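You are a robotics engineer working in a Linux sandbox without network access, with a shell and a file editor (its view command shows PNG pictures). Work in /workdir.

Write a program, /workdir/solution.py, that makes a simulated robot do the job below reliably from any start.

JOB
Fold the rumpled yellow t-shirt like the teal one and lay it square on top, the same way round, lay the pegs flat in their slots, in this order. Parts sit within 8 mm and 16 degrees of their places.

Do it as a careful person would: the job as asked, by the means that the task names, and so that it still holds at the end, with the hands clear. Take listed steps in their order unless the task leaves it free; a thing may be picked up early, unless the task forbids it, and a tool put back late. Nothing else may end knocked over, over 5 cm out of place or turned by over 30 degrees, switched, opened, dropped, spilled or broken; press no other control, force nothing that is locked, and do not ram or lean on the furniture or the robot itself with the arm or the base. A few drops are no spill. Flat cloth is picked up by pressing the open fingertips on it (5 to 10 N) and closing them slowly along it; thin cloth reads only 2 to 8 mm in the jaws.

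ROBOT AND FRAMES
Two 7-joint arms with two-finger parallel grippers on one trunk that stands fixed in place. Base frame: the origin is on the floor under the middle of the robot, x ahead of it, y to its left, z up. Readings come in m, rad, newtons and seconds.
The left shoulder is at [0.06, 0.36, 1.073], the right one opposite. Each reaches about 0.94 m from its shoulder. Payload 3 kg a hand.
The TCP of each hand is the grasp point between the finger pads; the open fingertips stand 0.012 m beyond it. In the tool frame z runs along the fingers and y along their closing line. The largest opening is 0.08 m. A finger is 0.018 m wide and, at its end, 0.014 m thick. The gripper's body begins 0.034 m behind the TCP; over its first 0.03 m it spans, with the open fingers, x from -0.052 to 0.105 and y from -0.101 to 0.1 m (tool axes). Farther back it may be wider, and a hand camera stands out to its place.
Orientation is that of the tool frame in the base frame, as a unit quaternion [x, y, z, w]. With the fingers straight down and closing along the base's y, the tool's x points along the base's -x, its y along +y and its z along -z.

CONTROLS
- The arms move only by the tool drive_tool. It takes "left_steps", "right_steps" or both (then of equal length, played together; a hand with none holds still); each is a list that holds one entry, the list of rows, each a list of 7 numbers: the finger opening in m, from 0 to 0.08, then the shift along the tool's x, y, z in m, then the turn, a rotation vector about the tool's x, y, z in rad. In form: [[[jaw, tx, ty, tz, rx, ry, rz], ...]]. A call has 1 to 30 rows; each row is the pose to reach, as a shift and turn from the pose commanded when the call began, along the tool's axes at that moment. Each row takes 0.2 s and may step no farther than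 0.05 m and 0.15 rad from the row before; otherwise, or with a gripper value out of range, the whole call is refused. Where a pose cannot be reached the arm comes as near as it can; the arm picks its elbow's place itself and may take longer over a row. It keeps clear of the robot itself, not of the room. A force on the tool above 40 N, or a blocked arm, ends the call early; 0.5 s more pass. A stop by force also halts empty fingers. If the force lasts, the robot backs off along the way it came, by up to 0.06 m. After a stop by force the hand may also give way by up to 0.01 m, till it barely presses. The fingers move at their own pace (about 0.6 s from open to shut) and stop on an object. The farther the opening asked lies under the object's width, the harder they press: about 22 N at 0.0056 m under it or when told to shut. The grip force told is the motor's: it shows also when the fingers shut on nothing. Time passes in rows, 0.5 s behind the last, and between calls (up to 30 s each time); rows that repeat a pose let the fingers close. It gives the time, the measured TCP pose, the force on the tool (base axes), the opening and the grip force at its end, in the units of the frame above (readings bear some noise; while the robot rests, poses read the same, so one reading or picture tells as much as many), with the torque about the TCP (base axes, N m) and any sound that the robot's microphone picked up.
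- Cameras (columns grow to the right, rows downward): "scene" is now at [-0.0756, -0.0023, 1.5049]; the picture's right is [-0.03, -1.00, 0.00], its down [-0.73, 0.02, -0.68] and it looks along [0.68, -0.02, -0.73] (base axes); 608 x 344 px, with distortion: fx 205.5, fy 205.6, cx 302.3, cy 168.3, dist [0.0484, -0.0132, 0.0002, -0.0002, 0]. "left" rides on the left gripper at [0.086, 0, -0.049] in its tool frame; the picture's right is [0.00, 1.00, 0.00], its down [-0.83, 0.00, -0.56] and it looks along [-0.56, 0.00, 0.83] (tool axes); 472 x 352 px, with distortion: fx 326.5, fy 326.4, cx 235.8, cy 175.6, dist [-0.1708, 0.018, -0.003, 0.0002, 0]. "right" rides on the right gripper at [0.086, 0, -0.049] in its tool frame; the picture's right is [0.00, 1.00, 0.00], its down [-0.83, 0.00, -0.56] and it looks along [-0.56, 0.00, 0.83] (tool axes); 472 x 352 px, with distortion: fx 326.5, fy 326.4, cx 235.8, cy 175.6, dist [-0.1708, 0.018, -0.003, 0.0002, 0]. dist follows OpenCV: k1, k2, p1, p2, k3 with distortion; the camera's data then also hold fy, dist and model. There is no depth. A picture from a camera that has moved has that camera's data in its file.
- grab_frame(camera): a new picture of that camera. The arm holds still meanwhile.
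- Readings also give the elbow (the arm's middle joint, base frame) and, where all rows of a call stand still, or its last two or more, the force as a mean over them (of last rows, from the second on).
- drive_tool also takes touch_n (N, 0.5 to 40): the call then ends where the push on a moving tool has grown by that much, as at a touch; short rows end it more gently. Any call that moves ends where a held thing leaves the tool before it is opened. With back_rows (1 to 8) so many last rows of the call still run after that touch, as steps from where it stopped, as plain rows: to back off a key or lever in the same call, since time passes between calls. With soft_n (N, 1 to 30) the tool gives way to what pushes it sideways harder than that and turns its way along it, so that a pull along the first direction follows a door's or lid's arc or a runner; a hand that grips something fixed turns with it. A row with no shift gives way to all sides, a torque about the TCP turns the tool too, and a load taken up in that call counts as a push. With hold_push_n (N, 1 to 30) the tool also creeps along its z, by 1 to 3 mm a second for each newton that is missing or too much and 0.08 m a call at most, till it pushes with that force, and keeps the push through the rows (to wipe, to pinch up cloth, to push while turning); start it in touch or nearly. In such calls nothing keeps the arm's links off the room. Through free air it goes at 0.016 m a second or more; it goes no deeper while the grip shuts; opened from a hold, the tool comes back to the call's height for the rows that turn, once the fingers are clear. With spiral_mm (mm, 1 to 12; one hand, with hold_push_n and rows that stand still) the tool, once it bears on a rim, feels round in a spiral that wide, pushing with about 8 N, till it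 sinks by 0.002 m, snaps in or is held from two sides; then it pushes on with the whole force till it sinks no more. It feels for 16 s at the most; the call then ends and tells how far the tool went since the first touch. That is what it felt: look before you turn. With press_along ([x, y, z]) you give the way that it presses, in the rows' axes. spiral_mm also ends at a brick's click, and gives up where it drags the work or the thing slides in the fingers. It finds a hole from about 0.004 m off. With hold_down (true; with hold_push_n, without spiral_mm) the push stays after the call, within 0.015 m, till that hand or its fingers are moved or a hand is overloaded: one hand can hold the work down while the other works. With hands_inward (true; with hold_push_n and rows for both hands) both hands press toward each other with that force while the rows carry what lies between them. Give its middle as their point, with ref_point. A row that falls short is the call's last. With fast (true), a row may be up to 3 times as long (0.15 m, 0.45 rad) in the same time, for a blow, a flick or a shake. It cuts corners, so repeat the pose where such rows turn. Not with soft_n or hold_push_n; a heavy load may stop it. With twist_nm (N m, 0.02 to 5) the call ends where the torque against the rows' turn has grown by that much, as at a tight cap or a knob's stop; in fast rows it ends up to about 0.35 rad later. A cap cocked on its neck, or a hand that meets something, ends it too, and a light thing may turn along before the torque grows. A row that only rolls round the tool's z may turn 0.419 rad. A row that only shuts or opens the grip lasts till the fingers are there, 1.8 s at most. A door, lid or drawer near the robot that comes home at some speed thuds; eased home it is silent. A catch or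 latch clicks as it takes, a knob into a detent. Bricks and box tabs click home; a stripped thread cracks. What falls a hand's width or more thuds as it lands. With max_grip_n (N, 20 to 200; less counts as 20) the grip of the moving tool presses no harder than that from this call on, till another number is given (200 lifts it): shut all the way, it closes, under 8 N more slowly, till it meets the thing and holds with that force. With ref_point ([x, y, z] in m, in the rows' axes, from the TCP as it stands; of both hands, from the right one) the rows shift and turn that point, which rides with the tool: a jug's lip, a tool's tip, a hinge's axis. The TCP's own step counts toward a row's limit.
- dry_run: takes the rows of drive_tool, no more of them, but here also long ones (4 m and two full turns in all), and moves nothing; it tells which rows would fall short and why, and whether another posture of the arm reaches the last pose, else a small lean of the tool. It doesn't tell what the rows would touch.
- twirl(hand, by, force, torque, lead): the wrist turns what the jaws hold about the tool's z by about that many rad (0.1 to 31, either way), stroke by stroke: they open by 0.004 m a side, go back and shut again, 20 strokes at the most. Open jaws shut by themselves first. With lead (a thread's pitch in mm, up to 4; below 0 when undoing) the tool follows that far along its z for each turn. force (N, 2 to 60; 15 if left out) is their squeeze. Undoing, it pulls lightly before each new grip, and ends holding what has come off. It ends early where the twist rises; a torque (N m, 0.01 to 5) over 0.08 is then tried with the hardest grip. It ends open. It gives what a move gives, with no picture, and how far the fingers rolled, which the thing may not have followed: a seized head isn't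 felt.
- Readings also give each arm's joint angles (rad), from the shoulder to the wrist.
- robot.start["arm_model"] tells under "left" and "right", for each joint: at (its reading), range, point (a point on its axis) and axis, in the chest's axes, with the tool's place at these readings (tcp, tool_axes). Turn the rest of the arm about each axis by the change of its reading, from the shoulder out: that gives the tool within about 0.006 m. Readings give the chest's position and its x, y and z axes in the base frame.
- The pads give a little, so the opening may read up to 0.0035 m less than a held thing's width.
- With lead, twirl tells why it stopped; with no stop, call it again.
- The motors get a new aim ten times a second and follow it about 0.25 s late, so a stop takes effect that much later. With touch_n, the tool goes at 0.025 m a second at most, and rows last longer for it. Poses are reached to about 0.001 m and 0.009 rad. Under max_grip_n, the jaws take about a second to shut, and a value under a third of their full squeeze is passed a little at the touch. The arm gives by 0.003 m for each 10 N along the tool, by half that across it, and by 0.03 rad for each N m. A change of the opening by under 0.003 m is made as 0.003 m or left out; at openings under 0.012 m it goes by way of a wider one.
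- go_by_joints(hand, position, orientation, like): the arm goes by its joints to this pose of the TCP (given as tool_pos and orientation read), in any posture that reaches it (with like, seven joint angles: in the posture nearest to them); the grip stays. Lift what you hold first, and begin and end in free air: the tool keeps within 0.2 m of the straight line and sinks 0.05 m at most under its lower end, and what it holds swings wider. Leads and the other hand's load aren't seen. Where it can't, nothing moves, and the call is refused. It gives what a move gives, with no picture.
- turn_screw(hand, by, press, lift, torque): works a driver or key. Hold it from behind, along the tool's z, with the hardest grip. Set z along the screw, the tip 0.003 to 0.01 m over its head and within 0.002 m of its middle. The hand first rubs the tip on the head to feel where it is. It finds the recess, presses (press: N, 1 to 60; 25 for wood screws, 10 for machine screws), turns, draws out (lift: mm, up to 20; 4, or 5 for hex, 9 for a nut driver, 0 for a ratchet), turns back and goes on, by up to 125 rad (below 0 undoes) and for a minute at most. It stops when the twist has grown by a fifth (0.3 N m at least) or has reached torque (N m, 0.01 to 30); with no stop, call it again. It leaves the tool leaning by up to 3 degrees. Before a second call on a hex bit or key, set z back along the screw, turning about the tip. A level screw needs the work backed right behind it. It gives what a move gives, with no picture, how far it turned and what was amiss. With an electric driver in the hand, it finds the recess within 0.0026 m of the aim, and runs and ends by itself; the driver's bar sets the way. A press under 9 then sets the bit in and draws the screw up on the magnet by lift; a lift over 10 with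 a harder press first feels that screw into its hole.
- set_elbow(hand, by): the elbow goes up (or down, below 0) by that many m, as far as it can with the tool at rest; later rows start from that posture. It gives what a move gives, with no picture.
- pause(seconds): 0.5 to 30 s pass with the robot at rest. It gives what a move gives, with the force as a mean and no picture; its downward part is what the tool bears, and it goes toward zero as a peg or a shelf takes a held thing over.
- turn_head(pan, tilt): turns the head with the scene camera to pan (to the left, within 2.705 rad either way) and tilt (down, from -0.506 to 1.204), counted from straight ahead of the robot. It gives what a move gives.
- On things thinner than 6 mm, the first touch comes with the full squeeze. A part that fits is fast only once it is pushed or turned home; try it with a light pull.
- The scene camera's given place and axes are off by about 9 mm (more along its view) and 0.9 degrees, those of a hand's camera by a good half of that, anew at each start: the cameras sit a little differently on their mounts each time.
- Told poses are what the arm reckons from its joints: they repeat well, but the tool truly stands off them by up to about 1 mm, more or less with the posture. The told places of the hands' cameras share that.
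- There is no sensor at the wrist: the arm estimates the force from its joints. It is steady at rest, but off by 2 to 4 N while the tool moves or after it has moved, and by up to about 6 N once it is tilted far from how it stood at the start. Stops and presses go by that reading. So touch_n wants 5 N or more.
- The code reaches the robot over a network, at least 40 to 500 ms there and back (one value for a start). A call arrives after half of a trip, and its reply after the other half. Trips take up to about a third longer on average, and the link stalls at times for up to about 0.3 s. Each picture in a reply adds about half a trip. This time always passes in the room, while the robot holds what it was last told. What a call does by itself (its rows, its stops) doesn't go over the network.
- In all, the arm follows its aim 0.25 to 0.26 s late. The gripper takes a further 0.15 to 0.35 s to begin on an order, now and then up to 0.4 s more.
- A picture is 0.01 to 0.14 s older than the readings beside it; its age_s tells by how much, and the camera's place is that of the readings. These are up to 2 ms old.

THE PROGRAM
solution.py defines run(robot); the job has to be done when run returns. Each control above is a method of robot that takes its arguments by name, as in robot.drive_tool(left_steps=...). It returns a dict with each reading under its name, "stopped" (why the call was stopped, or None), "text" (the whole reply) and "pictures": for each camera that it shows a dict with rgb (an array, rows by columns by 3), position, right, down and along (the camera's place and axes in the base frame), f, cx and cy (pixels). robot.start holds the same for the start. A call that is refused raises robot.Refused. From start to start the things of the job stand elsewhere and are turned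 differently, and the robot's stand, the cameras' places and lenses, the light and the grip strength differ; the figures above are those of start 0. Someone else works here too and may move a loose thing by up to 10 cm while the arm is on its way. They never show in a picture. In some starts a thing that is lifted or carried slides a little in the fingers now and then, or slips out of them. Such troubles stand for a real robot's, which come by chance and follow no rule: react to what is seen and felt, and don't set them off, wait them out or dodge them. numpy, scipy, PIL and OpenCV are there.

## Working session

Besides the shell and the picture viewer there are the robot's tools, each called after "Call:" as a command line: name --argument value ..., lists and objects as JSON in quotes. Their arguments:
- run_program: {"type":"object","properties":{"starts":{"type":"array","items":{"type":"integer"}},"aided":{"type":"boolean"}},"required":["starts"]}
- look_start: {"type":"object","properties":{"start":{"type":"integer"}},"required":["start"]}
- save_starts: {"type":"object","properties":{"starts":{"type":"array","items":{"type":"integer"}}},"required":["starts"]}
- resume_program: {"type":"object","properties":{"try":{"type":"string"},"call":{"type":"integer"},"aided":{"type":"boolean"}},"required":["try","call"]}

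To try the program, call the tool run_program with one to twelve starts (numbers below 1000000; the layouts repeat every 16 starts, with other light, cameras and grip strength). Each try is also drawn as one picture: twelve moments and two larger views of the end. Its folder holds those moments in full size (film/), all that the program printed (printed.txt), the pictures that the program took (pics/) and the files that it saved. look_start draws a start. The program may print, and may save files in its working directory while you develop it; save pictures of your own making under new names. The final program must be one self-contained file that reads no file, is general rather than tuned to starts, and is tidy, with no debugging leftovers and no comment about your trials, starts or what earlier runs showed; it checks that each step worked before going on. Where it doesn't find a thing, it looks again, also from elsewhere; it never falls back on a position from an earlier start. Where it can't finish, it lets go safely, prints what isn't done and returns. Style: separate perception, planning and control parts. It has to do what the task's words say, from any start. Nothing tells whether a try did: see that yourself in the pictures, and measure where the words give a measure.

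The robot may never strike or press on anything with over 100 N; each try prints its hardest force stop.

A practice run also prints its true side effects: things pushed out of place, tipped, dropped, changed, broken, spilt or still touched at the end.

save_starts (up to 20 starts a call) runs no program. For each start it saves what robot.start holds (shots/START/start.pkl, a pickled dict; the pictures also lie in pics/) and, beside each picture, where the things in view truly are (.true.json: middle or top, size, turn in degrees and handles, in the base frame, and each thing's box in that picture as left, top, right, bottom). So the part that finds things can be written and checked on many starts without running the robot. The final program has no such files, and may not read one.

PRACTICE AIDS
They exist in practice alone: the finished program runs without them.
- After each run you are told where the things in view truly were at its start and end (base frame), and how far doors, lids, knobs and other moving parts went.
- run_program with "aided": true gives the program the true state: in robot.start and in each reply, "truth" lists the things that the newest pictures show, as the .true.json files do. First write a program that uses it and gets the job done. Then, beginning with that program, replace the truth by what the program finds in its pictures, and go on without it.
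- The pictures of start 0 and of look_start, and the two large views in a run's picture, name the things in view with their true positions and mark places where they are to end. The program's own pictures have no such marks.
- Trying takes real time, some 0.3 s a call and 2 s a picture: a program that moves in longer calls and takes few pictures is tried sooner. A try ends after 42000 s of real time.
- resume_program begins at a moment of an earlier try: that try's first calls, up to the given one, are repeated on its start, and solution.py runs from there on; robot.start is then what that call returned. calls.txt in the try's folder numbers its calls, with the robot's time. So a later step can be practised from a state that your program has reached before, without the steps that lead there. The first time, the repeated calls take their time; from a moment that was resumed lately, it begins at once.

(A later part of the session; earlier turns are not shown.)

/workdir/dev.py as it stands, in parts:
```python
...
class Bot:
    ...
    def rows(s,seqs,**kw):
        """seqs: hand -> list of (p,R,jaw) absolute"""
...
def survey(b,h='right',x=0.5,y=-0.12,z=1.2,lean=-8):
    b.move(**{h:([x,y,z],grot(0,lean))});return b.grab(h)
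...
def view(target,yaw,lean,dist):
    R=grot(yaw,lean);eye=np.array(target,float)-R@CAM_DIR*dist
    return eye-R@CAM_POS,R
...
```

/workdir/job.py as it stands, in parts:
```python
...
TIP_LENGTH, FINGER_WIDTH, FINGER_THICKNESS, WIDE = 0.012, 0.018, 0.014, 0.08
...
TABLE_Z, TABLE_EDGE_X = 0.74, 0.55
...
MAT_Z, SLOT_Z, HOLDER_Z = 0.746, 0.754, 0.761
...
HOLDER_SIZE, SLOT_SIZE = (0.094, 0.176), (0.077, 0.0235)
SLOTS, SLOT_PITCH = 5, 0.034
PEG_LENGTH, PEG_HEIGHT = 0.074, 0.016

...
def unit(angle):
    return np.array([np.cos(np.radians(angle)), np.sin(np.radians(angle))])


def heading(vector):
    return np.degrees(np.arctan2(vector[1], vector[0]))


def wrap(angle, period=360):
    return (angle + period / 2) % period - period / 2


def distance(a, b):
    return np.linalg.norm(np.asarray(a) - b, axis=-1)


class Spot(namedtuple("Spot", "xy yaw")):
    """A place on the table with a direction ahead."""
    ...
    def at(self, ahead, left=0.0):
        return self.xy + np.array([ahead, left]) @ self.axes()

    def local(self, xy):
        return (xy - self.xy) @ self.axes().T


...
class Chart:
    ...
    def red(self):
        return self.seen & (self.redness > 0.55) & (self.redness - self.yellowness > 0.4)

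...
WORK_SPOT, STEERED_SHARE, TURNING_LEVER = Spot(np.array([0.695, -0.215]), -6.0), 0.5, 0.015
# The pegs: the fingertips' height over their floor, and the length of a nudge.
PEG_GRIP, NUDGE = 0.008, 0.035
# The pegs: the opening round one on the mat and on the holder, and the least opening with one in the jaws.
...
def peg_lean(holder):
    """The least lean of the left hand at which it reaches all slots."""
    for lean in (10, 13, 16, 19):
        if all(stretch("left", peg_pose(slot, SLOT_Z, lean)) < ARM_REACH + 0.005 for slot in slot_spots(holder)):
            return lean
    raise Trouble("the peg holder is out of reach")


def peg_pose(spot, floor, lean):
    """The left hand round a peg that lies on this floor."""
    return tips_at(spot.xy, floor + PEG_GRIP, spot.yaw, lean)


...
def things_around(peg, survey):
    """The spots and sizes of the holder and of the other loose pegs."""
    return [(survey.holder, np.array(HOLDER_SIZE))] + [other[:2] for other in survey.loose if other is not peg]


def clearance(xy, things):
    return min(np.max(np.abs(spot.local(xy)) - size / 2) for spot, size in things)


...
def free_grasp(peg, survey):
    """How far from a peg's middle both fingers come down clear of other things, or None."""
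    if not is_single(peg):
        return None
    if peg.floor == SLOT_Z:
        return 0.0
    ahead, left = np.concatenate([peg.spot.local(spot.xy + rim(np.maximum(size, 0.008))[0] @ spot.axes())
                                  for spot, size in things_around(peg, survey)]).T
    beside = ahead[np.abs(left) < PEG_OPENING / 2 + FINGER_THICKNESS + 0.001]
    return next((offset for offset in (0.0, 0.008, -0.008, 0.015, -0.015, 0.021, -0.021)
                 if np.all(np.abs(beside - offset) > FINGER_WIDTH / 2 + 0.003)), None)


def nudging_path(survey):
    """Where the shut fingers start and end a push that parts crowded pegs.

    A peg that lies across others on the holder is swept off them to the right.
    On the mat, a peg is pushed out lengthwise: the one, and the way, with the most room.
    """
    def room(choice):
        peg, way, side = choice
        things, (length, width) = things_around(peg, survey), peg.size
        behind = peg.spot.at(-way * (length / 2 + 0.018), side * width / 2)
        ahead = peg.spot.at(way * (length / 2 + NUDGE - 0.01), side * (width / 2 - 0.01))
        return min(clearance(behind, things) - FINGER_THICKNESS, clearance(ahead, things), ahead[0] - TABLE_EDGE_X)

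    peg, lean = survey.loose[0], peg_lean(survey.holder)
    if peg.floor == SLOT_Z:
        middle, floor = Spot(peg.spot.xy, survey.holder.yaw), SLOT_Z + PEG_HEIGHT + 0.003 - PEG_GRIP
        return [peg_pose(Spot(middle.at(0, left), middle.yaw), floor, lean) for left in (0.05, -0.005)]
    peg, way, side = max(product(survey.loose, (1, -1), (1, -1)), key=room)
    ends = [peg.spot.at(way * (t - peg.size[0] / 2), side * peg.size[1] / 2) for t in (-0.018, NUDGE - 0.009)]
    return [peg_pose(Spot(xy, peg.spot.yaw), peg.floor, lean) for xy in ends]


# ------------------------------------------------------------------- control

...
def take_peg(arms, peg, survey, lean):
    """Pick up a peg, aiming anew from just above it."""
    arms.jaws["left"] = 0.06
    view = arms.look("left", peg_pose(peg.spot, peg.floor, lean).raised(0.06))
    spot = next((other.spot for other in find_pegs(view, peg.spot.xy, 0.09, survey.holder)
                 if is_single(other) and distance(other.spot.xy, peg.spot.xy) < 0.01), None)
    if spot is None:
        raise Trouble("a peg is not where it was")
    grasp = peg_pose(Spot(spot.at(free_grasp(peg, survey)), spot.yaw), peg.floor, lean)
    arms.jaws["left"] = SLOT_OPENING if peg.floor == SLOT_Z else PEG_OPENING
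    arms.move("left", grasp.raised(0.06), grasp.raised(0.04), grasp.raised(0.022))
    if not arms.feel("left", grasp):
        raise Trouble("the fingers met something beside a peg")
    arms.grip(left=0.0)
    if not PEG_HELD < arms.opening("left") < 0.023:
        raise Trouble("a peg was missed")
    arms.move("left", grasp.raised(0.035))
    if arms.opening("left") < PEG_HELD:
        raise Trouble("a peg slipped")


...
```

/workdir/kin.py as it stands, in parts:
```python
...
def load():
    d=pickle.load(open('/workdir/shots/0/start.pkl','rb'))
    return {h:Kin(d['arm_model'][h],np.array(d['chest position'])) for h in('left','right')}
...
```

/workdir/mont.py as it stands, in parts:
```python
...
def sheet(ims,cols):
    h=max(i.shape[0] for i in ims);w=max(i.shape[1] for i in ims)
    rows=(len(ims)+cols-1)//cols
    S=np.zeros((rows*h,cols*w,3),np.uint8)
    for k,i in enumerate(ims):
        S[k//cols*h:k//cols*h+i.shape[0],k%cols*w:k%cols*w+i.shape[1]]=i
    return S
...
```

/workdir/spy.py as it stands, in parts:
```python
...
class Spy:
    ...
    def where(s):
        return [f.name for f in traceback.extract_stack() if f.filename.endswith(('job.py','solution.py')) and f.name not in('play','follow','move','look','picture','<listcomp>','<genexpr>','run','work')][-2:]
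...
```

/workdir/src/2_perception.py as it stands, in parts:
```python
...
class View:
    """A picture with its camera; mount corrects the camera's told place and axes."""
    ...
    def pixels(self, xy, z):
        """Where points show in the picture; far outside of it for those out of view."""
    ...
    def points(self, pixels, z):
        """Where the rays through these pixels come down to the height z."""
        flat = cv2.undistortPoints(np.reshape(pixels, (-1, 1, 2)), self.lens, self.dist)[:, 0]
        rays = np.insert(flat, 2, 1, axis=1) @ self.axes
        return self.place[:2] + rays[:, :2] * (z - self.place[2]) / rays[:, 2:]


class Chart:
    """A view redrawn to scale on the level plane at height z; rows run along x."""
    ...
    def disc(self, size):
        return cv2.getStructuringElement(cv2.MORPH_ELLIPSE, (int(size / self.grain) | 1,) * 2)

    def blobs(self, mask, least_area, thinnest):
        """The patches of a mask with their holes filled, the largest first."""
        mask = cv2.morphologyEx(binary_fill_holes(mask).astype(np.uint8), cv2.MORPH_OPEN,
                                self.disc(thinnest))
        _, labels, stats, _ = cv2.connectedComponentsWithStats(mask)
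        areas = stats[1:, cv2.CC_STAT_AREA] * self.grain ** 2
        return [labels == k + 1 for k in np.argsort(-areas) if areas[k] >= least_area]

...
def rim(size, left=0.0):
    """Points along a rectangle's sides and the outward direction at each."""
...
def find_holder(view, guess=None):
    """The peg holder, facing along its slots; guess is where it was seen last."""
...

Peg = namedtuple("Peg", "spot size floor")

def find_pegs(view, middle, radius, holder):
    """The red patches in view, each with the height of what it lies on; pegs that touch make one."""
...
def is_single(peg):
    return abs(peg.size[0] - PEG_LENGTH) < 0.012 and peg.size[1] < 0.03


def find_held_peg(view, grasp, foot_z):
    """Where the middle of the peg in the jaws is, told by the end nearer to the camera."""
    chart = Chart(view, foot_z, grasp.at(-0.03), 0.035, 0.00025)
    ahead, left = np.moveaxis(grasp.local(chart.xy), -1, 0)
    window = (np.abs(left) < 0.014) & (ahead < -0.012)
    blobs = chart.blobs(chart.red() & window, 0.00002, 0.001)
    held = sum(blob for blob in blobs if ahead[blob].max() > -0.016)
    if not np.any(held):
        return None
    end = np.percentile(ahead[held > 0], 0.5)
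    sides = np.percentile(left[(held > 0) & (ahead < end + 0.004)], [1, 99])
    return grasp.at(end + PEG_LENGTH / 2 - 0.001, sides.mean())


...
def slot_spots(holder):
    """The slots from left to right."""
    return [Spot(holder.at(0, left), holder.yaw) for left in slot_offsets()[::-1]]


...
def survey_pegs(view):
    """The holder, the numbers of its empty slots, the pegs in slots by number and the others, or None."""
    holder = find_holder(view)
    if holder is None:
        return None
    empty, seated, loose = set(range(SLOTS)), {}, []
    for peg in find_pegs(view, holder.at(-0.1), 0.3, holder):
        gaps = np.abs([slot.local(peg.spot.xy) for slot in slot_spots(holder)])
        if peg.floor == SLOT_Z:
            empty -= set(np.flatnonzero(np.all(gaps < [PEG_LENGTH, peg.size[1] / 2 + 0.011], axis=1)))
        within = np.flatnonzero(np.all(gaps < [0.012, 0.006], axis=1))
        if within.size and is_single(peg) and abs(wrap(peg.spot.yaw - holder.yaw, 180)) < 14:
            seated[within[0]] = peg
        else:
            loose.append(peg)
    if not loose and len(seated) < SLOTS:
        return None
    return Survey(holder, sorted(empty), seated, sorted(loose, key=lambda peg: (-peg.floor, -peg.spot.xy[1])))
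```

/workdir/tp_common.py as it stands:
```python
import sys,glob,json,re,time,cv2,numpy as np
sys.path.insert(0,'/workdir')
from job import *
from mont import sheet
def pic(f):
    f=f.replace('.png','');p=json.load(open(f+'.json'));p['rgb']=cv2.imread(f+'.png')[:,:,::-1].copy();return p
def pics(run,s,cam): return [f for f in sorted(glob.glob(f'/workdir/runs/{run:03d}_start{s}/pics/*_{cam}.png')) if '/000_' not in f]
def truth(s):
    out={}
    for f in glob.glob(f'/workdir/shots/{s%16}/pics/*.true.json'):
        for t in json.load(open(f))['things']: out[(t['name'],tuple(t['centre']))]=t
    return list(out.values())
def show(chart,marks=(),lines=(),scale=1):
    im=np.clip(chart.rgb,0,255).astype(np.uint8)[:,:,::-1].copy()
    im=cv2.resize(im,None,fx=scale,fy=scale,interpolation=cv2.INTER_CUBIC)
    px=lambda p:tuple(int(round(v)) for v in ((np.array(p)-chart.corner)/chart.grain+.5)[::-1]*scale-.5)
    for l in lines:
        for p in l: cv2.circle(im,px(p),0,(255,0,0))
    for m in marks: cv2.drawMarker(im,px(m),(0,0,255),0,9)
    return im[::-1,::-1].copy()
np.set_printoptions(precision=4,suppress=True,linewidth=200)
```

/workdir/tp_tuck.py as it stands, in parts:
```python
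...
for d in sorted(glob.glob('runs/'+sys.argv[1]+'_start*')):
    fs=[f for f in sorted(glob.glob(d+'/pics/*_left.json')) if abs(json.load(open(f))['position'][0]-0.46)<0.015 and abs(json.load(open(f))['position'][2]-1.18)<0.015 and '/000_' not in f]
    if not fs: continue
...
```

```bash
cd /workdir; cat mont.py; ls runs/029_start88/pics | tail -8; ls runs/029_start90/pics | tail -4; cat > tp_sv.py <<'E'
from tp_common import *
ims=[]
for a in sys.argv[1:]:
    d,k=a.split(':');f=sorted(glob.glob(f'/workdir/runs/{d}/pics/*_left.png'))[int(k)]
    v=View(pic(f));h=find_holder(v)
    c=Chart(v,MAT_Z+.008,h.xy,0.11,0.0005)
    im=show(c);m=(c.red()[::-1,::-1]*255).astype(np.uint8)
    ims+= [im,np.dstack([m]*3)]
    print(a,[(p.spot.xy,round(p.spot.yaw),p.size) for p in find_pegs(v,h.at(-.1),.3,h)])
cv2.imwrite('v/a.png',np.vstack([np.hstack(ims[0::2]),np.hstack(ims[1::2])]))
E
python3 tp_sv.py 029_start88:-1 029_start90:-1 029_start91:-1
```

```text
import pickle,json,numpy as np,cv2
def sheet(ims,cols):
    h=max(i.shape[0] for i in ims);w=max(i.shape[1] for i in ims)
    rows=(len(ims)+cols-1)//cols
    S=np.zeros((rows*h,cols*w,3),np.uint8)
    for k,i in enumerate(ims):
        S[k//cols*h:k//cols*h+i.shape[0],k%cols*w:k%cols*w+i.shape[1]]=i
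    return S
if __name__=='__main__':
    for cam in ['scene','right','left']:
        ims=[]
        for s in range(16):
            d=pickle.load(open(f'shots/{s}/start.pkl','rb'))
            im=d['pictures'][cam]['rgb'][:,:,::-1].copy()
            cv2.putText(im,str(s),(5,25),0,0.8,(0,0,255),2)
            ims.append(im)
        cv2.imwrite(f'v/{cam}.png',sheet(ims,4 if cam!='scene' else 3))
    for s in range(16):
        T={}
        for cam in ['scene','right','left']:
            for t in json.load(open(f'shots/{s}/pics/000_{cam}.true.json'))['things']:
                t.pop('box');T[(t['name'],tuple(t['centre']))]=t
        print('--',s)
        for t in T.values():
            if 'peg'==t['name'][-3:]: print('  ',t['name'],t['centre'],t['yaw'],t['size'],end=';')
            else: print(t)
        print()
288_left.json
288_left.png
294_left.json
294_left.png
301_left.json
301_left.png
307_left.json
307_left.png
278_left.json
278_left.png
285_left.json
285_left.png
029_start88:-1 [(array([0.8695, 0.3275]), -7, array([0.0632, 0.0167])), (array([0.8677, 0.3679]), -3, array([0.0626, 0.0151])), (array([0.8701, 0.2971]), -1, array([0.061 , 0.0184])), (array([0.8656, 0.2273]), 0, array([0.0614, 0.0168])), (array([0.866 , 0.2633]), -1, array([0.0607, 0.0193]))]
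029_start90:-1 [(array([0.8662, 0.3421]), -10, array([0.0627, 0.0153])), (array([0.8605, 0.2708]), -7, array([0.0619, 0.0185])), (array([0.8503, 0.2012]), -5, array([0.0633, 0.0175])), (array([0.8647, 0.3094]), 0, array([0.0616, 0.0171])), (array([0.8543, 0.2376]), -7, array([0.0618, 0.02  ]))]
029_start91:-1 [(array([0.7675, 0.3703]), -18, array([0.1044, 0.0488])), (array([0.8693, 0.3736]), -8, array([0.063 , 0.0162])), (array([0.8658, 0.3395]), -8, array([0.0641, 0.017 ])), (array([0.8629, 0.3055]), -7, array([0.0633, 0.0178]))]
```

View /workdir/v/a.png

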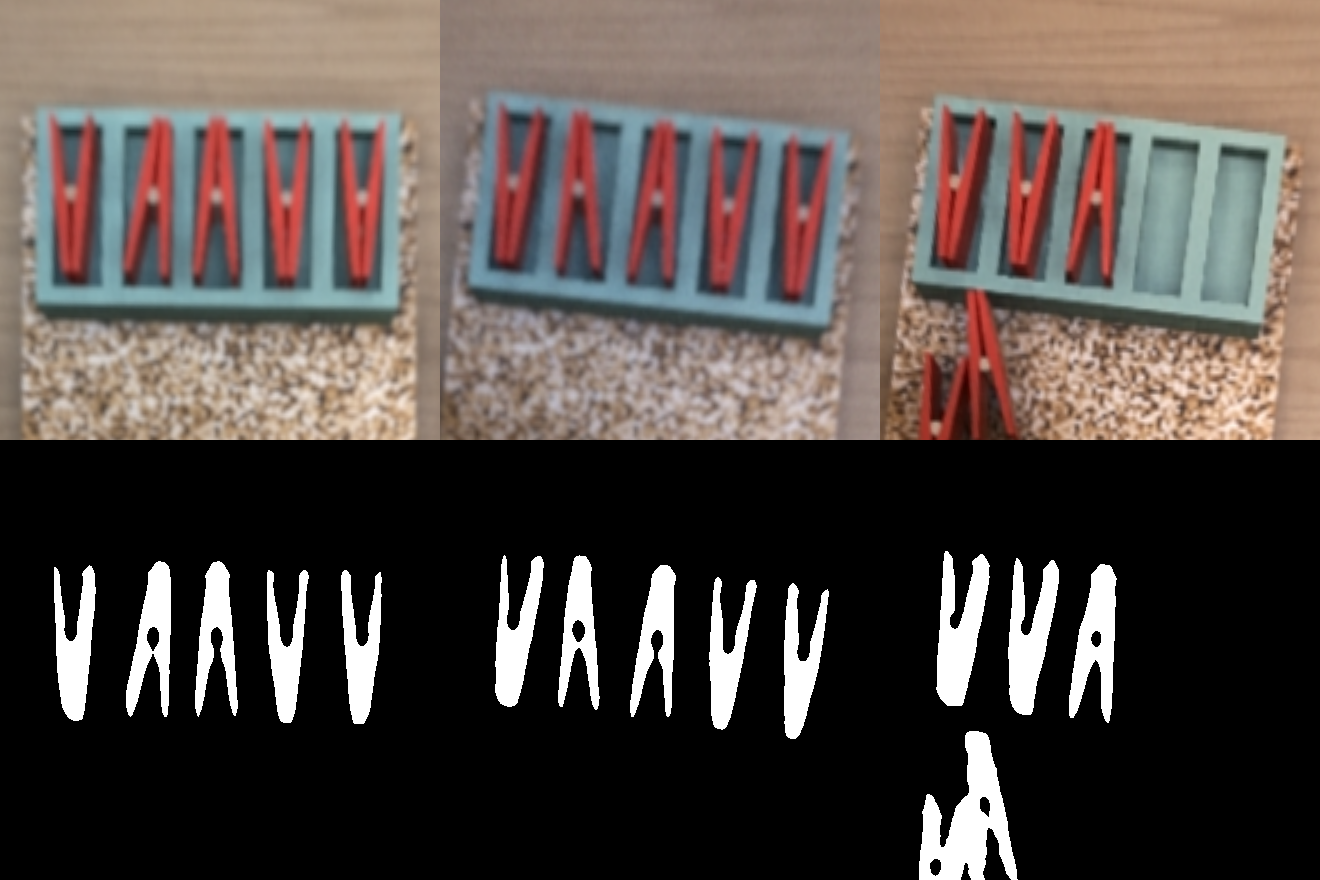

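```bash
cd /workdir; grep -E "survey_pegs|TROUBLE|nudge|take_peg" runs/029_start91/log.txt | cut -c1-200 | sed -n 1,200p | awk 'NR<12 || NR>24' | head -70
```

```text
  TROUBLE the left hand did not arrive
  = survey_pegs ([0, 1, 2, 3, 4], [], ['[0.742 0.373] 20.7[0.097 0.052]', '[0.649 0.368] -17.2[0.073 0.019]', '[0.639 0.288] -20.4[0.073 0.021]', '[0.739 0.251] -0.9[0.071 0.021]'])
26 t39 move_peg>take_peg 7r  |l [0.648 0.368 0.827] o0.0597 f0 e0.37
  TROUBLE a peg is not where it was
  = survey_pegs ([0, 1, 2, 3, 4], [], ['[0.742 0.372] 20.7[0.099 0.053]', '[0.649 0.368] -17.2[0.073 0.020]', '[0.639 0.288] -20.4[0.073 0.021]', '[0.739 0.251] -0.8[0.071 0.021]'])
32 t46 move_peg>take_peg 7r  |l [0.647 0.368 0.827] o0.0597 f1 e0.37
  TROUBLE a peg is not where it was
  = survey_pegs ([0, 1, 2, 3, 4], [], ['[0.741 0.373] 21.1[0.098 0.053]', '[0.649 0.368] -17.3[0.073 0.020]', '[0.639 0.288] -20.3[0.073 0.021]', '[0.739 0.251] -0.9[0.070 0.021]'])
38 t52 move_peg>take_peg 7r  |l [0.637 0.289 0.828] o0.0597 f0 e0.35
40 t54 move_peg>take_peg 3r  |l [0.639 0.288 0.789] o0.0316 f2 e0.34
41 t56 take_peg>feel 5r  |l [0.638 0.288 0.767] o0.0316 f-1 e0.34
75 t96 move_peg>take_peg 1r  |l [0.737 0.250 0.802] o0.0154 f0 e0.32
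  = survey_pegs ([2, 3, 4], [0, 1], ['[0.742 0.373] 21.1[0.097 0.053]', '[0.649 0.368] -17.1[0.073 0.020]'])
90 t115 move_peg>take_peg 8r  |l [0.647 0.370 0.827] o0.0594 f-2 e0.39
  TROUBLE a peg is not where it was
  = survey_pegs ([2, 3, 4], [0, 1], ['[0.742 0.372] 20.6[0.098 0.053]', '[0.649 0.368] -17.2[0.073 0.020]'])
96 t122 move_peg>take_peg 7r  |l [0.647 0.368 0.827] o0.0594 f-0 e0.39
  TROUBLE a peg is not where it was
  = survey_pegs ([2, 3, 4], [0, 1], ['[0.743 0.373] 20.6[0.097 0.052]', '[0.649 0.368] -17.1[0.073 0.019]'])
102 t129 lay_pegs>nudge_peg 7r  |l [0.689 0.324 0.790] o0.0000 f1 e0.34
103 t130 nudge_peg>feel 5r  |l [0.687 0.324 0.766] o0.0000 f1 e0.34
104 t133 lay_pegs>nudge_peg 6r  |l [0.728 0.340 0.767] o0.0000 f0 e0.35
105 t134 lay_pegs>nudge_peg 2r  |l [0.728 0.339 0.818] o0.0000 f1 e0.36
  = survey_pegs ([2, 3, 4], [0, 1], ['[0.763 0.370] -16.2[0.094 0.049]', '[0.649 0.368] -17.1[0.073 0.019]'])
108 t138 move_peg>take_peg 7r  |l [0.647 0.369 0.828] o0.0597 f0 e0.39
110 t140 move_peg>take_peg 3r  |l [0.647 0.368 0.789] o0.0319 f0 e0.40
111 t141 take_peg>feel 5r  |l [0.647 0.368 0.767] o0.0319 f0 e0.40
112 t143 take_peg>grip 1r  |l [0.648 0.368 0.767] o0.0157 f-0 e0.40
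113 t144 move_peg>take_peg 1r  |l [0.646 0.368 0.803] o0.0157 f-0 e0.40
  = survey_pegs ([3, 4], [0, 1, 2], ['[0.763 0.370] -16.4[0.094 0.048]'])
128 t162 lay_pegs>nudge_peg 7r  |l [0.692 0.367 0.791] o0.0000 f0 e0.39
129 t164 nudge_peg>feel 5r  |l [0.692 0.365 0.767] o0.0000 f-1 e0.39
130 t166 lay_pegs>nudge_peg 6r  |l [0.734 0.353 0.767] o0.0000 f-1 e0.38
131 t167 lay_pegs>nudge_peg 2r  |l [0.733 0.353 0.817] o0.0000 f-1 e0.38
  = survey_pegs ([3, 4], [0, 1, 2], ['[0.767 0.369] -17.8[0.102 0.049]'])
134 t172 lay_pegs>nudge_peg 7r  |l [0.691 0.366 0.790] o0.0000 f-1 e0.39
135 t174 nudge_peg>feel 5r  |l [0.691 0.367 0.766] o0.0000 f-2 e0.39
136 t176 lay_pegs>nudge_peg 6r  |l [0.732 0.354 0.768] o0.0000 f-1 e0.38
137 t177 lay_pegs>nudge_peg 2r  |l [0.733 0.354 0.818] o0.0000 f2 e0.38
  = survey_pegs ([3, 4], [0, 1, 2], ['[0.767 0.370] -18.1[0.104 0.049]'])
140 t182 lay_pegs>nudge_peg 7r  |l [0.691 0.368 0.790] o0.0000 f-1 e0.38
141 t184 nudge_peg>feel 5r  |l [0.692 0.369 0.767] o0.0000 f1 e0.38
142 t186 lay_pegs>nudge_peg 6r  |l [0.732 0.355 0.767] o0.0000 f-2 e0.38
143 t187 lay_pegs>nudge_peg 2r  |l [0.732 0.355 0.817] o0.0000 f-2 e0.38
  = survey_pegs ([3, 4], [0, 1, 2], ['[0.768 0.369] -18.5[0.104 0.050]'])
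146 t192 lay_pegs>nudge_peg 7r  |l [0.692 0.370 0.790] o0.0000 f-0 e0.38
147 t193 nudge_peg>feel 5r  |l [0.691 0.368 0.766] o0.0000 f-1 e0.38
148 t196 lay_pegs>nudge_peg 6r  |l [0.732 0.354 0.767] o0.0000 f-0 e0.37
149 t196 lay_pegs>nudge_peg 2r  |l [0.732 0.355 0.818] o0.0000 f-0 e0.37
  = survey_pegs ([3, 4], [0, 1, 2], ['[0.768 0.369] -18.6[0.105 0.051]'])
152 t201 lay_pegs>nudge_peg 7r  |l [0.691 0.368 0.790] o0.0000 f-0 e0.38
153 t203 nudge_peg>feel 5r  |l [0.691 0.368 0.767] o0.0000 f2 e0.38
154 t205 lay_pegs>nudge_peg 6r  |l [0.733 0.354 0.768] o0.0000 f-2 e0.37
155 t206 lay_pegs>nudge_peg 2r  |l [0.733 0.353 0.818] o0.0000 f-3 e0.37
  = survey_pegs ([3, 4], [0, 1, 2], ['[0.768 0.370] -18.8[0.104 0.050]'])
158 t211 lay_pegs>nudge_peg 7r  |l [0.690 0.368 0.790] o0.0000 f0 e0.37
159 t213 nudge_peg>feel 5r  |l [0.692 0.369 0.766] o0.0000 f-2 e0.37
160 t215 lay_pegs>nudge_peg 6r  |l [0.733 0.355 0.767] o0.0000 f0 e0.37
161 t216 lay_pegs>nudge_peg 2r  |l [0.733 0.355 0.816] o0.0000 f-1 e0.37
  = survey_pegs ([3, 4], [0, 1, 2], ['[0.768 0.369] -18.4[0.105 0.050]'])
164 t221 lay_pegs>nudge_peg 7r  |l [0.691 0.368 0.789] o0.0000 f0 e0.37
165 t223 nudge_peg>feel 5r  |l [0.692 0.368 0.768] o0.0000 f-0 e0.37
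166 t225 lay_pegs>nudge_peg 6r  |l [0.732 0.354 0.768] o0.0000 f0 e0.36
167 t226 lay_pegs>nudge_peg 2r  |l [0.732 0.355 0.818] o0.0000 f1 e0.36
  = survey_pegs ([3, 4], [0, 1, 2], ['[0.768 0.369] -18.5[0.105 0.050]'])
170 t231 lay_pegs>nudge_peg 7r  |l [0.690 0.368 0.790] o0.0000 f2 e0.37
171 t232 nudge_peg>feel 5r  |l [0.691 0.369 0.767] o0.0000 f-0 e0.37
172 t235 lay_pegs>nudge_peg 6r  |l [0.733 0.354 0.767] o0.0000 f0 e0.36
173 t236 lay_pegs>nudge_peg 2r  |l [0.733 0.354 0.816] o0.0000 f-1 e0.36
  = survey_pegs ([3, 4], [0, 1, 2], ['[0.768 0.369] -18.7[0.105 0.049]'])
```

```bash
cd /workdir; cat > tp_clump.py <<'E'
from tp_common import *
import pickle
# collect survey pictures with clumps
out=[]
for d in sorted(glob.glob('runs/02[0-9]_start*')+glob.glob('runs/019_start*')):
    last=None
    for f in sorted(glob.glob(d+'/pics/*_left.png')):
        p=json.load(open(f.replace('.png','.json')))
        if abs(p['position'][2]-1.09)>.012 or abs(p['position'][1]-.27)>.01: continue
        v=View(pic(f));h=find_holder(v)
        if h is None: continue
        for g in find_pegs(v,h.at(-.1),.3,h):
            if g.size[1]>.03 or g.size[0]>.086:
                if last is None or distance(last,g.spot.xy)>.004: out.append((f,g.spot.xy));print(f,g.spot.xy,g.size,g.floor)
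                last=g.spot.xy
pickle.dump(out,open('v/clumps.pkl','wb'))
E
time python3 tp_clump.py
```

```text
runs/029_start91/pics/031_left.png [0.7412 0.3742] [0.0955 0.0514] 0.746
runs/029_start91/pics/128_left.png [0.7618 0.3715] [0.0927 0.0479] 0.746
real	5m37.833s
user	4m58.377s
sys	0m26.891s
```

```bash
cd /workdir; cat > tp_split.py <<'E'
from tp_common import *
def peg_shape(chart, yaw, slant):
    """A peg's two legs as they show in a chart drawn at half its height."""
    half = int(0.05 / chart.grain)
    shape = np.zeros((2 * half + 1,) * 2, np.uint8)
    for side, z in product((-1, 1), np.linspace(-0.5, 0.5, 7) * PEG_HEIGHT):
        frame = Spot(slant * z, yaw)
        leg = [frame.at(end * (PEG_LENGTH / 2 - .001), side * left) for end, left in ((1, 0), (1, 0.004), (-1, 0.01), (-1, 0.007))]
        cv2.fillConvexPoly(shape, np.int32(np.round(np.array(leg)[:, ::-1] / chart.grain + half)), 1)
    return shape.astype(np.float32)

def split(view, middle):
    z = MAT_Z + PEG_HEIGHT / 2
    chart = Chart(view, z, middle, 0.13)
    slant = (middle - view.place[:2]) / (view.place[2] - z)
    shapes = {yaw: peg_shape(chart, yaw, slant) for yaw in range(0, 360, 4)}
    return chart, shapes
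def fit(chart, shapes, blob, n=5):
    gain = np.where(blob, 1, -1).astype(np.float32)
    out=[]
    while len(out)<n:
        scores = {yaw: cv2.filter2D(gain, -1, shape) / shape.sum() for yaw, shape in shapes.items()}
        yaw = max(scores, key=lambda yaw: scores[yaw].max())
        cell = np.unravel_index(scores[yaw].argmax(), gain.shape)
        print('   ',chart.xy[cell],yaw,scores[yaw].max())
        if scores[yaw].max() < 0.2: break
        out.append(Spot(chart.xy[cell], yaw))
        mark=np.zeros_like(gain);mark[cell]=1
        gain[cv2.filter2D(mark,-1,shapes[yaw][::-1,::-1].copy())>.5]=0
    return out
if __name__=='__main__':
    ims=[]
    for k,mid in [(31,(.74,.37)),(128,(.76,.37)),(-1,(.76,.37)),(31,(.65,.33)),(31,(.74,.25))]:
        fs=sorted(glob.glob('runs/029_start91/pics/*_left.png'));f=fs[-1] if k<0 else 'runs/029_start91/pics/%03d_left.png'%k
        v=View(pic(f));t=time.time();c,S=split(v,np.array(mid))
        o=fit(c,S,c.red(),7);print(time.time()-t)
        im=show(c,lines=[[s.at(a,l*(0.004+(0.037-a)/.074*.006)) for a in np.linspace(-.037,.037,80) for l in(-1,1)] for s in o],scale=2)
        ims.append(im)
    cv2.imwrite('v/a.png',sheet(ims,3))
E
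python3 tp_split.py
```

```text
    [0.737 0.357] 8 0.8876405
    [0.753 0.384] 168 0.74829465
    [0.649 0.37 ] 344 0.6548431
    [0.742 0.254] 180 0.41626015
    [0.634 0.292] 164 0.39059305
    [0.753 0.384] 168 0.0
2.1527562141418457
    [0.755 0.385] 172 0.8716418
    [0.772 0.364] 0 0.7365506
    [0.878 0.376] 180 0.6963434
    [0.877 0.34 ] 180 0.66613674
    [0.648 0.369] 344 0.65948856
    [0.872 0.341] 176 0.047857143
2.1068429946899414
    [0.756 0.385] 172 0.87014925
    [0.786 0.362] 8 0.7530648
    [0.879 0.376] 180 0.6645469
    [0.875 0.341] 172 0.6268657
    [0.881 0.307] 0 0.5901899
    [0.877 0.306] 356 0.058446188
2.1356046199798584
    [0.758 0.383] 168 0.9464286
    [0.737 0.357] 8 0.93131316
    [0.65 0.37] 344 0.9046746
    [0.741 0.254] 180 0.7417289
    [0.641 0.291] 160 0.6487202
    [0.764 0.372] 0 0.16012725
2.0754995346069336
    [0.737 0.358] 12 0.9051383
    [0.639 0.292] 160 0.88552916
    [0.648 0.371] 344 0.8181818
    [0.741 0.254] 180 0.8097686
    [0.753 0.372] 32 0.2279709
    [0.645 0.369] 344 0.2004662
    [0.753 0.371] 196 0.12319538
2.3127033710479736
```

View /workdir/v/a.png

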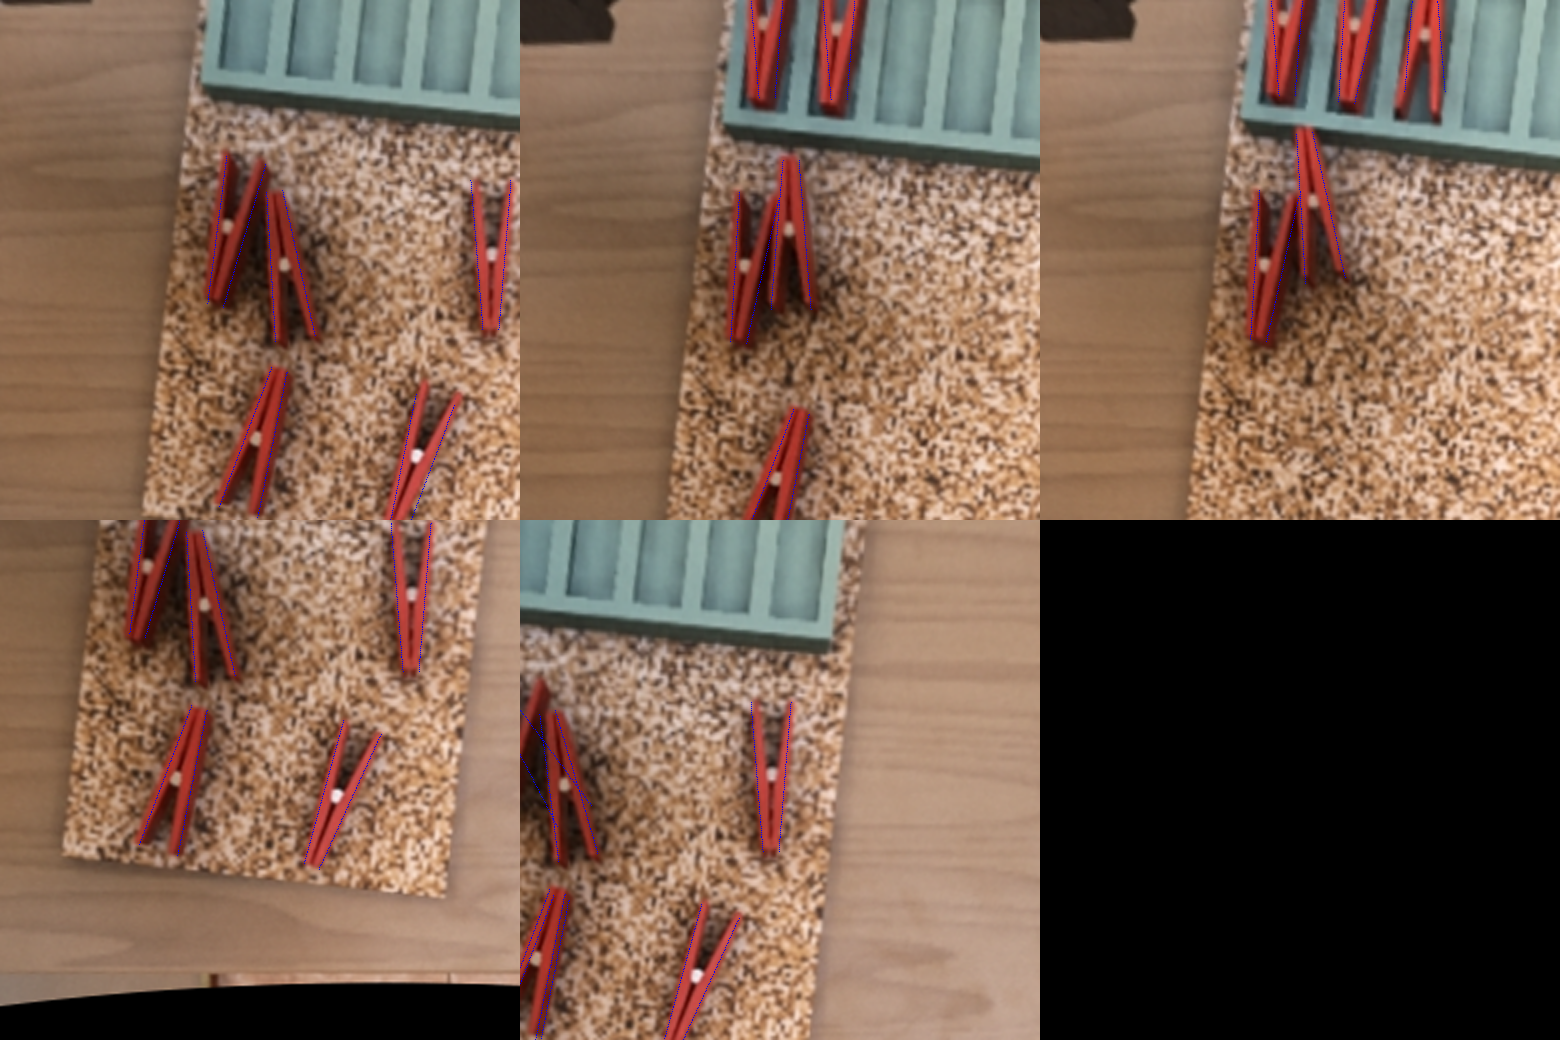

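```bash
cd /workdir; cp job.py v/job29.py; python3 - <<'E'
import re
p='src/2_perception.py';s=open(p).read()
a=s.index('Peg = namedtuple("Peg"');b=s.index('def find_held_peg')
s=s[:a]+'''Peg = namedtuple("Peg", "spot floor")


def peg_shape(yaw, slant, grain):
    """A peg's two legs as they show at this slant, in a chart at half their height."""
    half = int(0.06 / grain)
    shape = np.zeros((2 * half + 1,) * 2, np.uint8)
    for side, z in product((-1, 1), np.linspace(-0.5, 0.5, 9) * PEG_HEIGHT):
        leg = [Spot(slant * z, yaw).at(end * (PEG_LENGTH / 2 - 0.001), side * left)
               for end, left in ((1, 0), (1, 0.004), (-1, PEG_WIDTH / 2), (-1, PEG_WIDTH / 2 - 0.003))]
        cv2.fillConvexPoly(shape, np.round(np.array(leg)[:, ::-1] / grain + half).astype(np.int32), 1)
    return shape.astype(np.float32)


def fit_pegs(chart, patch, slant):
    """Lay pegs on a red patch, each where it covers the most that is left; this parts pegs that touch."""
    shapes = {yaw: peg_shape(yaw, slant, chart.grain) for yaw in range(0, 360, 3)}
    size, cells = len(shapes[0]), np.argwhere(patch)
    low, high = cells.min(0), cells.max(0) + size
    gain = np.pad(np.where(patch, 1, -1), size // 2)[low[0]:high[0], low[1]:high[1]].astype(np.float32)
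    for _ in range(SLOTS):
        scores = {yaw: cv2.matchTemplate(gain, shape, cv2.TM_CCORR) / shape.sum() for yaw, shape in shapes.items()}
        yaw = max(scores, key=lambda yaw: scores[yaw].max())
        if scores[yaw].max() < 0.3:
            return
        i, j = np.unravel_index(scores[yaw].argmax(), scores[yaw].shape)
        gain[i:i + size, j:j + size] *= 1 - shapes[yaw]
        yield Spot(chart.xy[low[0] + i, low[1] + j], wrap(yaw, 180))


def find_pegs(view, middle, radius, holder):
    """The pegs in view, each with the height of what it lies on."""
    z = MAT_Z + PEG_HEIGHT / 2
    chart = Chart(view, z, middle, radius)
    joined = cv2.morphologyEx(chart.red().astype(np.uint8), cv2.MORPH_CLOSE, chart.disc(0.003))
    grainy = np.abs(chart.blue - cv2.GaussianBlur(chart.blue, (0, 0), 0.003 / chart.grain))
    pegs = []
    for blob in chart.blobs(joined, 0.0003, 0.001):
        near, far = (cv2.dilate(blob.astype(np.uint8), chart.disc(d)) > 0 for d in (0.012, 0.03))
        ground = MAT_Z if np.median(grainy[far & ~near]) > 0.025 else TABLE_Z
        slant = (chart.xy[blob].mean(0) - view.place[:2]) / (view.place[2] - z)
        for spot in fit_pegs(chart, blob, slant):
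            on_holder = np.all(2 * np.abs(holder.local(spot.xy)) < HOLDER_SIZE)
            floor, foot = (SLOT_Z, HOLDER_Z) if on_holder else (ground, ground)
            xy = view.points(view.pixels(spot.xy, z), (foot + floor + PEG_HEIGHT) / 2)[0]
            pegs.append(Peg(Spot(xy, spot.yaw), floor))
    return pegs


'''+s[b:]
a=s.index('    empty, seated, loose = set(range(SLOTS))');b=s.index('    if not loose and len(seated)')
s=s[:a]+'''    empty, seated, loose = set(range(SLOTS)), {}, []
    for peg in find_pegs(view, holder.at(-0.1), 0.3, holder):
        turn = wrap(peg.spot.yaw - holder.yaw, 180)
        gaps = np.abs([slot.local(peg.spot.xy) for slot in slot_spots(holder)])
        if peg.floor == SLOT_Z:
            empty -= set(np.flatnonzero(gaps[:, 1] < PEG_WIDTH + abs(unit(turn)[1]) * PEG_LENGTH / 2))
        within = np.flatnonzero(np.all(gaps < [0.012, 0.006], axis=1))
        if within.size and abs(turn) < 14:
            seated[within[0]] = peg
        else:
            loose.append(peg)
'''+s[b:]
open(p,'w').write(s)
p='src/1_head.py';s=open(p).read()
s=s.replace('PEG_LENGTH, PEG_HEIGHT = 0.074, 0.016','PEG_LENGTH, PEG_WIDTH, PEG_HEIGHT = 0.074, 0.02, 0.016')
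open(p,'w').write(s)
p='src/3_planning.py';s=open(p).read()
s=s.replace('''    return [(survey.holder, np.array(HOLDER_SIZE))] + [other[:2] for other in survey.loose if other is not peg]
''','''    pegs = [(other.spot, np.array([PEG_LENGTH, PEG_WIDTH])) for other in survey.loose if other is not peg]
    return [(survey.holder, np.array(HOLDER_SIZE))] + pegs
''')
s=s.replace('''    if not is_single(peg):
        return None
''','')
s=s.replace("rim(np.maximum(size, 0.008))[0]","rim(size)[0]")
s=s.replace("(0.0, 0.008, -0.008, 0.015, -0.015, 0.021, -0.021)","(0.0, 0.008, -0.008, 0.015, -0.015, 0.021, -0.021, 0.027, -0.027)")
a=s.index('def nudging_path')
s=s[:a]+'''def nudging_path(survey):
    """Where the shut fingers start and end a push that parts crowded pegs.

    A peg that lies across others on the holder is swept off them to the right.
    On the mat, a peg is pushed out lengthwise: the one that gains the most room unhindered.
    """
    def ends(peg, way, side, length):
        return [peg.spot.at(way * (gone - (PEG_LENGTH + FINGER_WIDTH) / 2), side) for gone in (-0.008, length)]

    def merit(push):
        peg, way, _, length = push
        things, front = things_around(peg, survey), peg.spot.at(way * (PEG_LENGTH / 2 + length))
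        rooms = [clearance(xy, things) - FINGER_THICKNESS for xy in ends(*push)]
        hindrance = min(0, *rooms, clearance(front, things), front[0] - TABLE_EDGE_X)
        return 4 * hindrance + sum(clearance(peg.spot.at(way * (length + t)), things) for t in (0, 0.02))

    peg, lean = survey.loose[0], peg_lean(survey.holder)
    if peg.floor == SLOT_Z:
        middle, floor = Spot(peg.spot.xy, survey.holder.yaw), SLOT_Z + PEG_HEIGHT + 0.003 - PEG_GRIP
        return [peg_pose(Spot(middle.at(0, left), middle.yaw), floor, lean) for left in (0.05, -0.005)]
    push = max(product(survey.loose, (1, -1), (0, 0.009, -0.009), NUDGES), key=merit)
    return [peg_pose(Spot(xy, push[0].spot.yaw), push[0].floor, lean) for xy in ends(*push)]
'''
s=s.replace('''# The pegs: the fingertips' height over their floor, and the length of a nudge.
PEG_GRIP, NUDGE = 0.008, 0.035''','''# The pegs: the fingertips' height over their floor, and the lengths of a nudge.
PEG_GRIP, NUDGES = 0.008, (0.025, 0.04)''')
open(p,'w').write(s)
p='src/5_job.py';s=open(p).read()
s=s.replace("if is_single(other) and distance(other.spot.xy, peg.spot.xy) < 0.01), None)","if distance(other.spot.xy, peg.spot.xy) < 0.01), None)")
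open(p,'w').write(s)
E
./build.sh; cat build.sh; grep -n "is_single\|\.size\b" job.py
cat > tp_pegs2.py <<'E'
# compare template pegs with the old blob pegs on survey and hover pictures
from tp_common import *
import importlib.util,job
sp=importlib.util.spec_from_file_location('old','v/job29.py');old=importlib.util.module_from_spec(sp);sp.loader.exec_module(old)
from multiprocessing import Pool
def one(d):
    cv2.setNumThreads(1);rows=[];h=None;ns=0;T=0
    for f in sorted(glob.glob(d+'/pics/*_left.png')):
        p=json.load(open(f.replace('.png','.json')));pos=p['position']
        surv=abs(pos[2]-1.09)<.012 and abs(pos[1]-.27)<.01
        hover=h is not None and .85<pos[2]<.875 and pos[0]<.70 and pos[1]>.15 and abs(p['right'][1])>.9
        if not(surv or hover): continue
        v=View(pic(f))
        if surv:
            ns+=1
            if ns>9: break
            h=find_holder(v)
            if h is None: continue
            mid,r=h.at(-.1),.3
        else: mid,r=np.array(pos[:2])+.1*unit(heading(np.array(p['right'][:2]))+90),.09
        t=time.time();N=find_pegs(v,mid,r,h);T=max(T,time.time()-t);O=[o for o in old.find_pegs(v,mid,r,h) if o.size[0]>.055 and o.size[1]<.03]
        if surv and len(N)!=5: print('COUNT',f,len(N),len(O))
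        for o in O:
            if hover and distance(o.spot.xy,mid)>.025: continue
            n=min(N,key=lambda n:distance(n.spot.xy,o.spot.xy),default=None)
            if n is None or distance(n.spot.xy,o.spot.xy)>.008: print('MISS',f,o);continue
            rows.append([hover,o.floor==SLOT_Z,*o.spot.local(n.spot.xy)*1000,wrap(n.spot.yaw-o.spot.yaw,180),n.floor!=o.floor])
    return rows,T
ds=[d for a in sys.argv[1:] for d in sorted(glob.glob('runs/'+a))]
with Pool(4) as P: res=P.map(one,ds)
R=np.array(sum([r for r,_ in res],[]),float);print('time',max(t for _,t in res))
for hv in(0,1):
    for sl in(0,1):
        X=R[(R[:,0]==hv)&(R[:,1]==sl)][:,2:]
        if len(X): print(hv,sl,len(X),X.mean(0),X.std(0),np.abs(X).max(0))
E
nproc; time python3 tp_pegs2.py '029_start*' '028_start*'
```

```text
#!/bin/bash
cd /workdir; python3 - <<'PY'
import glob
open('job.py','w').write('\n\n'.join(open(f).read() for f in sorted(glob.glob('src/*.py'))))
PY
250:    values = np.zeros(spread.size)
400:    return turned_round(shirt) if ends.size and ends.max() > -ends.min() else shirt
546:        if within.size and abs(turn) < 14:
2
COUNT runs/028_start69/pics/003_left.png 4 5
MISS runs/028_start69/pics/003_left.png Peg(spot=Spot(xy=array([0.6402, 0.247 ]), yaw=np.float64(-5.835741227332676)), size=array([0.0693, 0.0137]), floor=0.746)
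MISS runs/028_start69/pics/173_left.png Peg(spot=Spot(xy=array([0.8533, 0.32  ]), yaw=np.float64(5.435156939995693)), size=array([0.0603, 0.018 ]), floor=0.754)
MISS runs/028_start69/pics/194_left.png Peg(spot=Spot(xy=array([0.8544, 0.3196]), yaw=np.float64(5.523020743354209)), size=array([0.0594, 0.0174]), floor=0.754)
MISS runs/028_start69/pics/215_left.png Peg(spot=Spot(xy=array([0.8538, 0.3191]), yaw=np.float64(4.855213240696713)), size=array([0.0594, 0.0179]), floor=0.754)
MISS runs/028_start71/pics/183_left.png Peg(spot=Spot(xy=array([0.8617, 0.3353]), yaw=np.float64(5.304346997545565)), size=array([0.061 , 0.0168]), floor=0.754)
COUNT runs/028_start64/pics/195_left.png 4 5
MISS runs/028_start64/pics/195_left.png Peg(spot=Spot(xy=array([0.8622, 0.339 ]), yaw=np.float64(2.329821471659187)), size=array([0.0591, 0.0156]), floor=0.754)
MISS runs/028_start64/pics/195_left.png Peg(spot=Spot(xy=array([0.861 , 0.3048]), yaw=np.float64(0.5138639962864318)), size=array([0.0573, 0.016 ]), floor=0.754)
COUNT runs/028_start64/pics/216_left.png 4 5
MISS runs/028_start64/pics/216_left.png Peg(spot=Spot(xy=array([0.8625, 0.3388]), yaw=np.float64(1.4066241244644289)), size=array([0.0585, 0.0153]), floor=0.754)
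MISS runs/028_start64/pics/216_left.png Peg(spot=Spot(xy=array([0.8609, 0.3046]), yaw=np.float64(0.38958843345250216)), size=array([0.0573, 0.0167]), floor=0.754)
time 5.574527263641357
0 0 533 [ 0.7891  0.1923 -0.4445  0.    ] [1.4438 0.4174 1.5255 0.    ] [4.9669 1.2911 8.1033 0.    ]
0 1 377 [-2.5246 -0.5189  1.3684  0.    ] [2.518  0.7149 2.0587 0.    ] [7.8309 2.7778 8.9309 0.    ]
real	4m52.740s
user	9m1.841s
sys	0m13.538s
```

```bash
cd /workdir; cat > tp_sv.py <<'E'
from tp_common import *
import job
ims=[]
for a in sys.argv[1:]:
    d,k=a.split(':');f=f'/workdir/runs/{d}/pics/{int(k):03d}_left.png'
    v=View(pic(f));h=find_holder(v)
    c=Chart(v,MAT_Z+.008,h.at(-.09),0.16,0.001)
    P=find_pegs(v,h.at(-.1),.3,h)
    im=show(c,marks=[p.spot.xy for p in P],scale=1.5);m=cv2.resize((c.red()[::-1,::-1]*255).astype(np.uint8),None,fx=1.5,fy=1.5)
    ims+= [im,np.dstack([m]*3)]
    print(a,[(h.local(p.spot.xy),round(p.spot.yaw)) for p in P])
cv2.imwrite('v/a.png',np.vstack([np.hstack(ims[0::2]),np.hstack(ims[1::2])]))
E
python3 tp_sv.py 028_start69:3 028_start69:173 028_start64:195
```

```text
028_start69:3 [(array([-0.1103,  0.065 ]), -6), (array([-0.2152,  0.0404]), -12), (array([-0.1097, -0.064 ]), 3), (array([-0.114 ,  0.0009]), 3)]
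028_start69:173 [(array([-0.0014,  0.0004]), 3), (array([0.0013, 0.0699]), -3), (array([-0.1097, -0.0639]), 3), (array([-0.0068,  0.0362]), 6), (array([-0.2104, -0.0358]), -15)]
028_start64:195 [(array([-0.0013,  0.0669]), 0), (array([-0.1084, -0.0666]), 6), (array([-0.0007, -0.0336]), -3), (array([-0.0056,  0.0029]), 3)]
```

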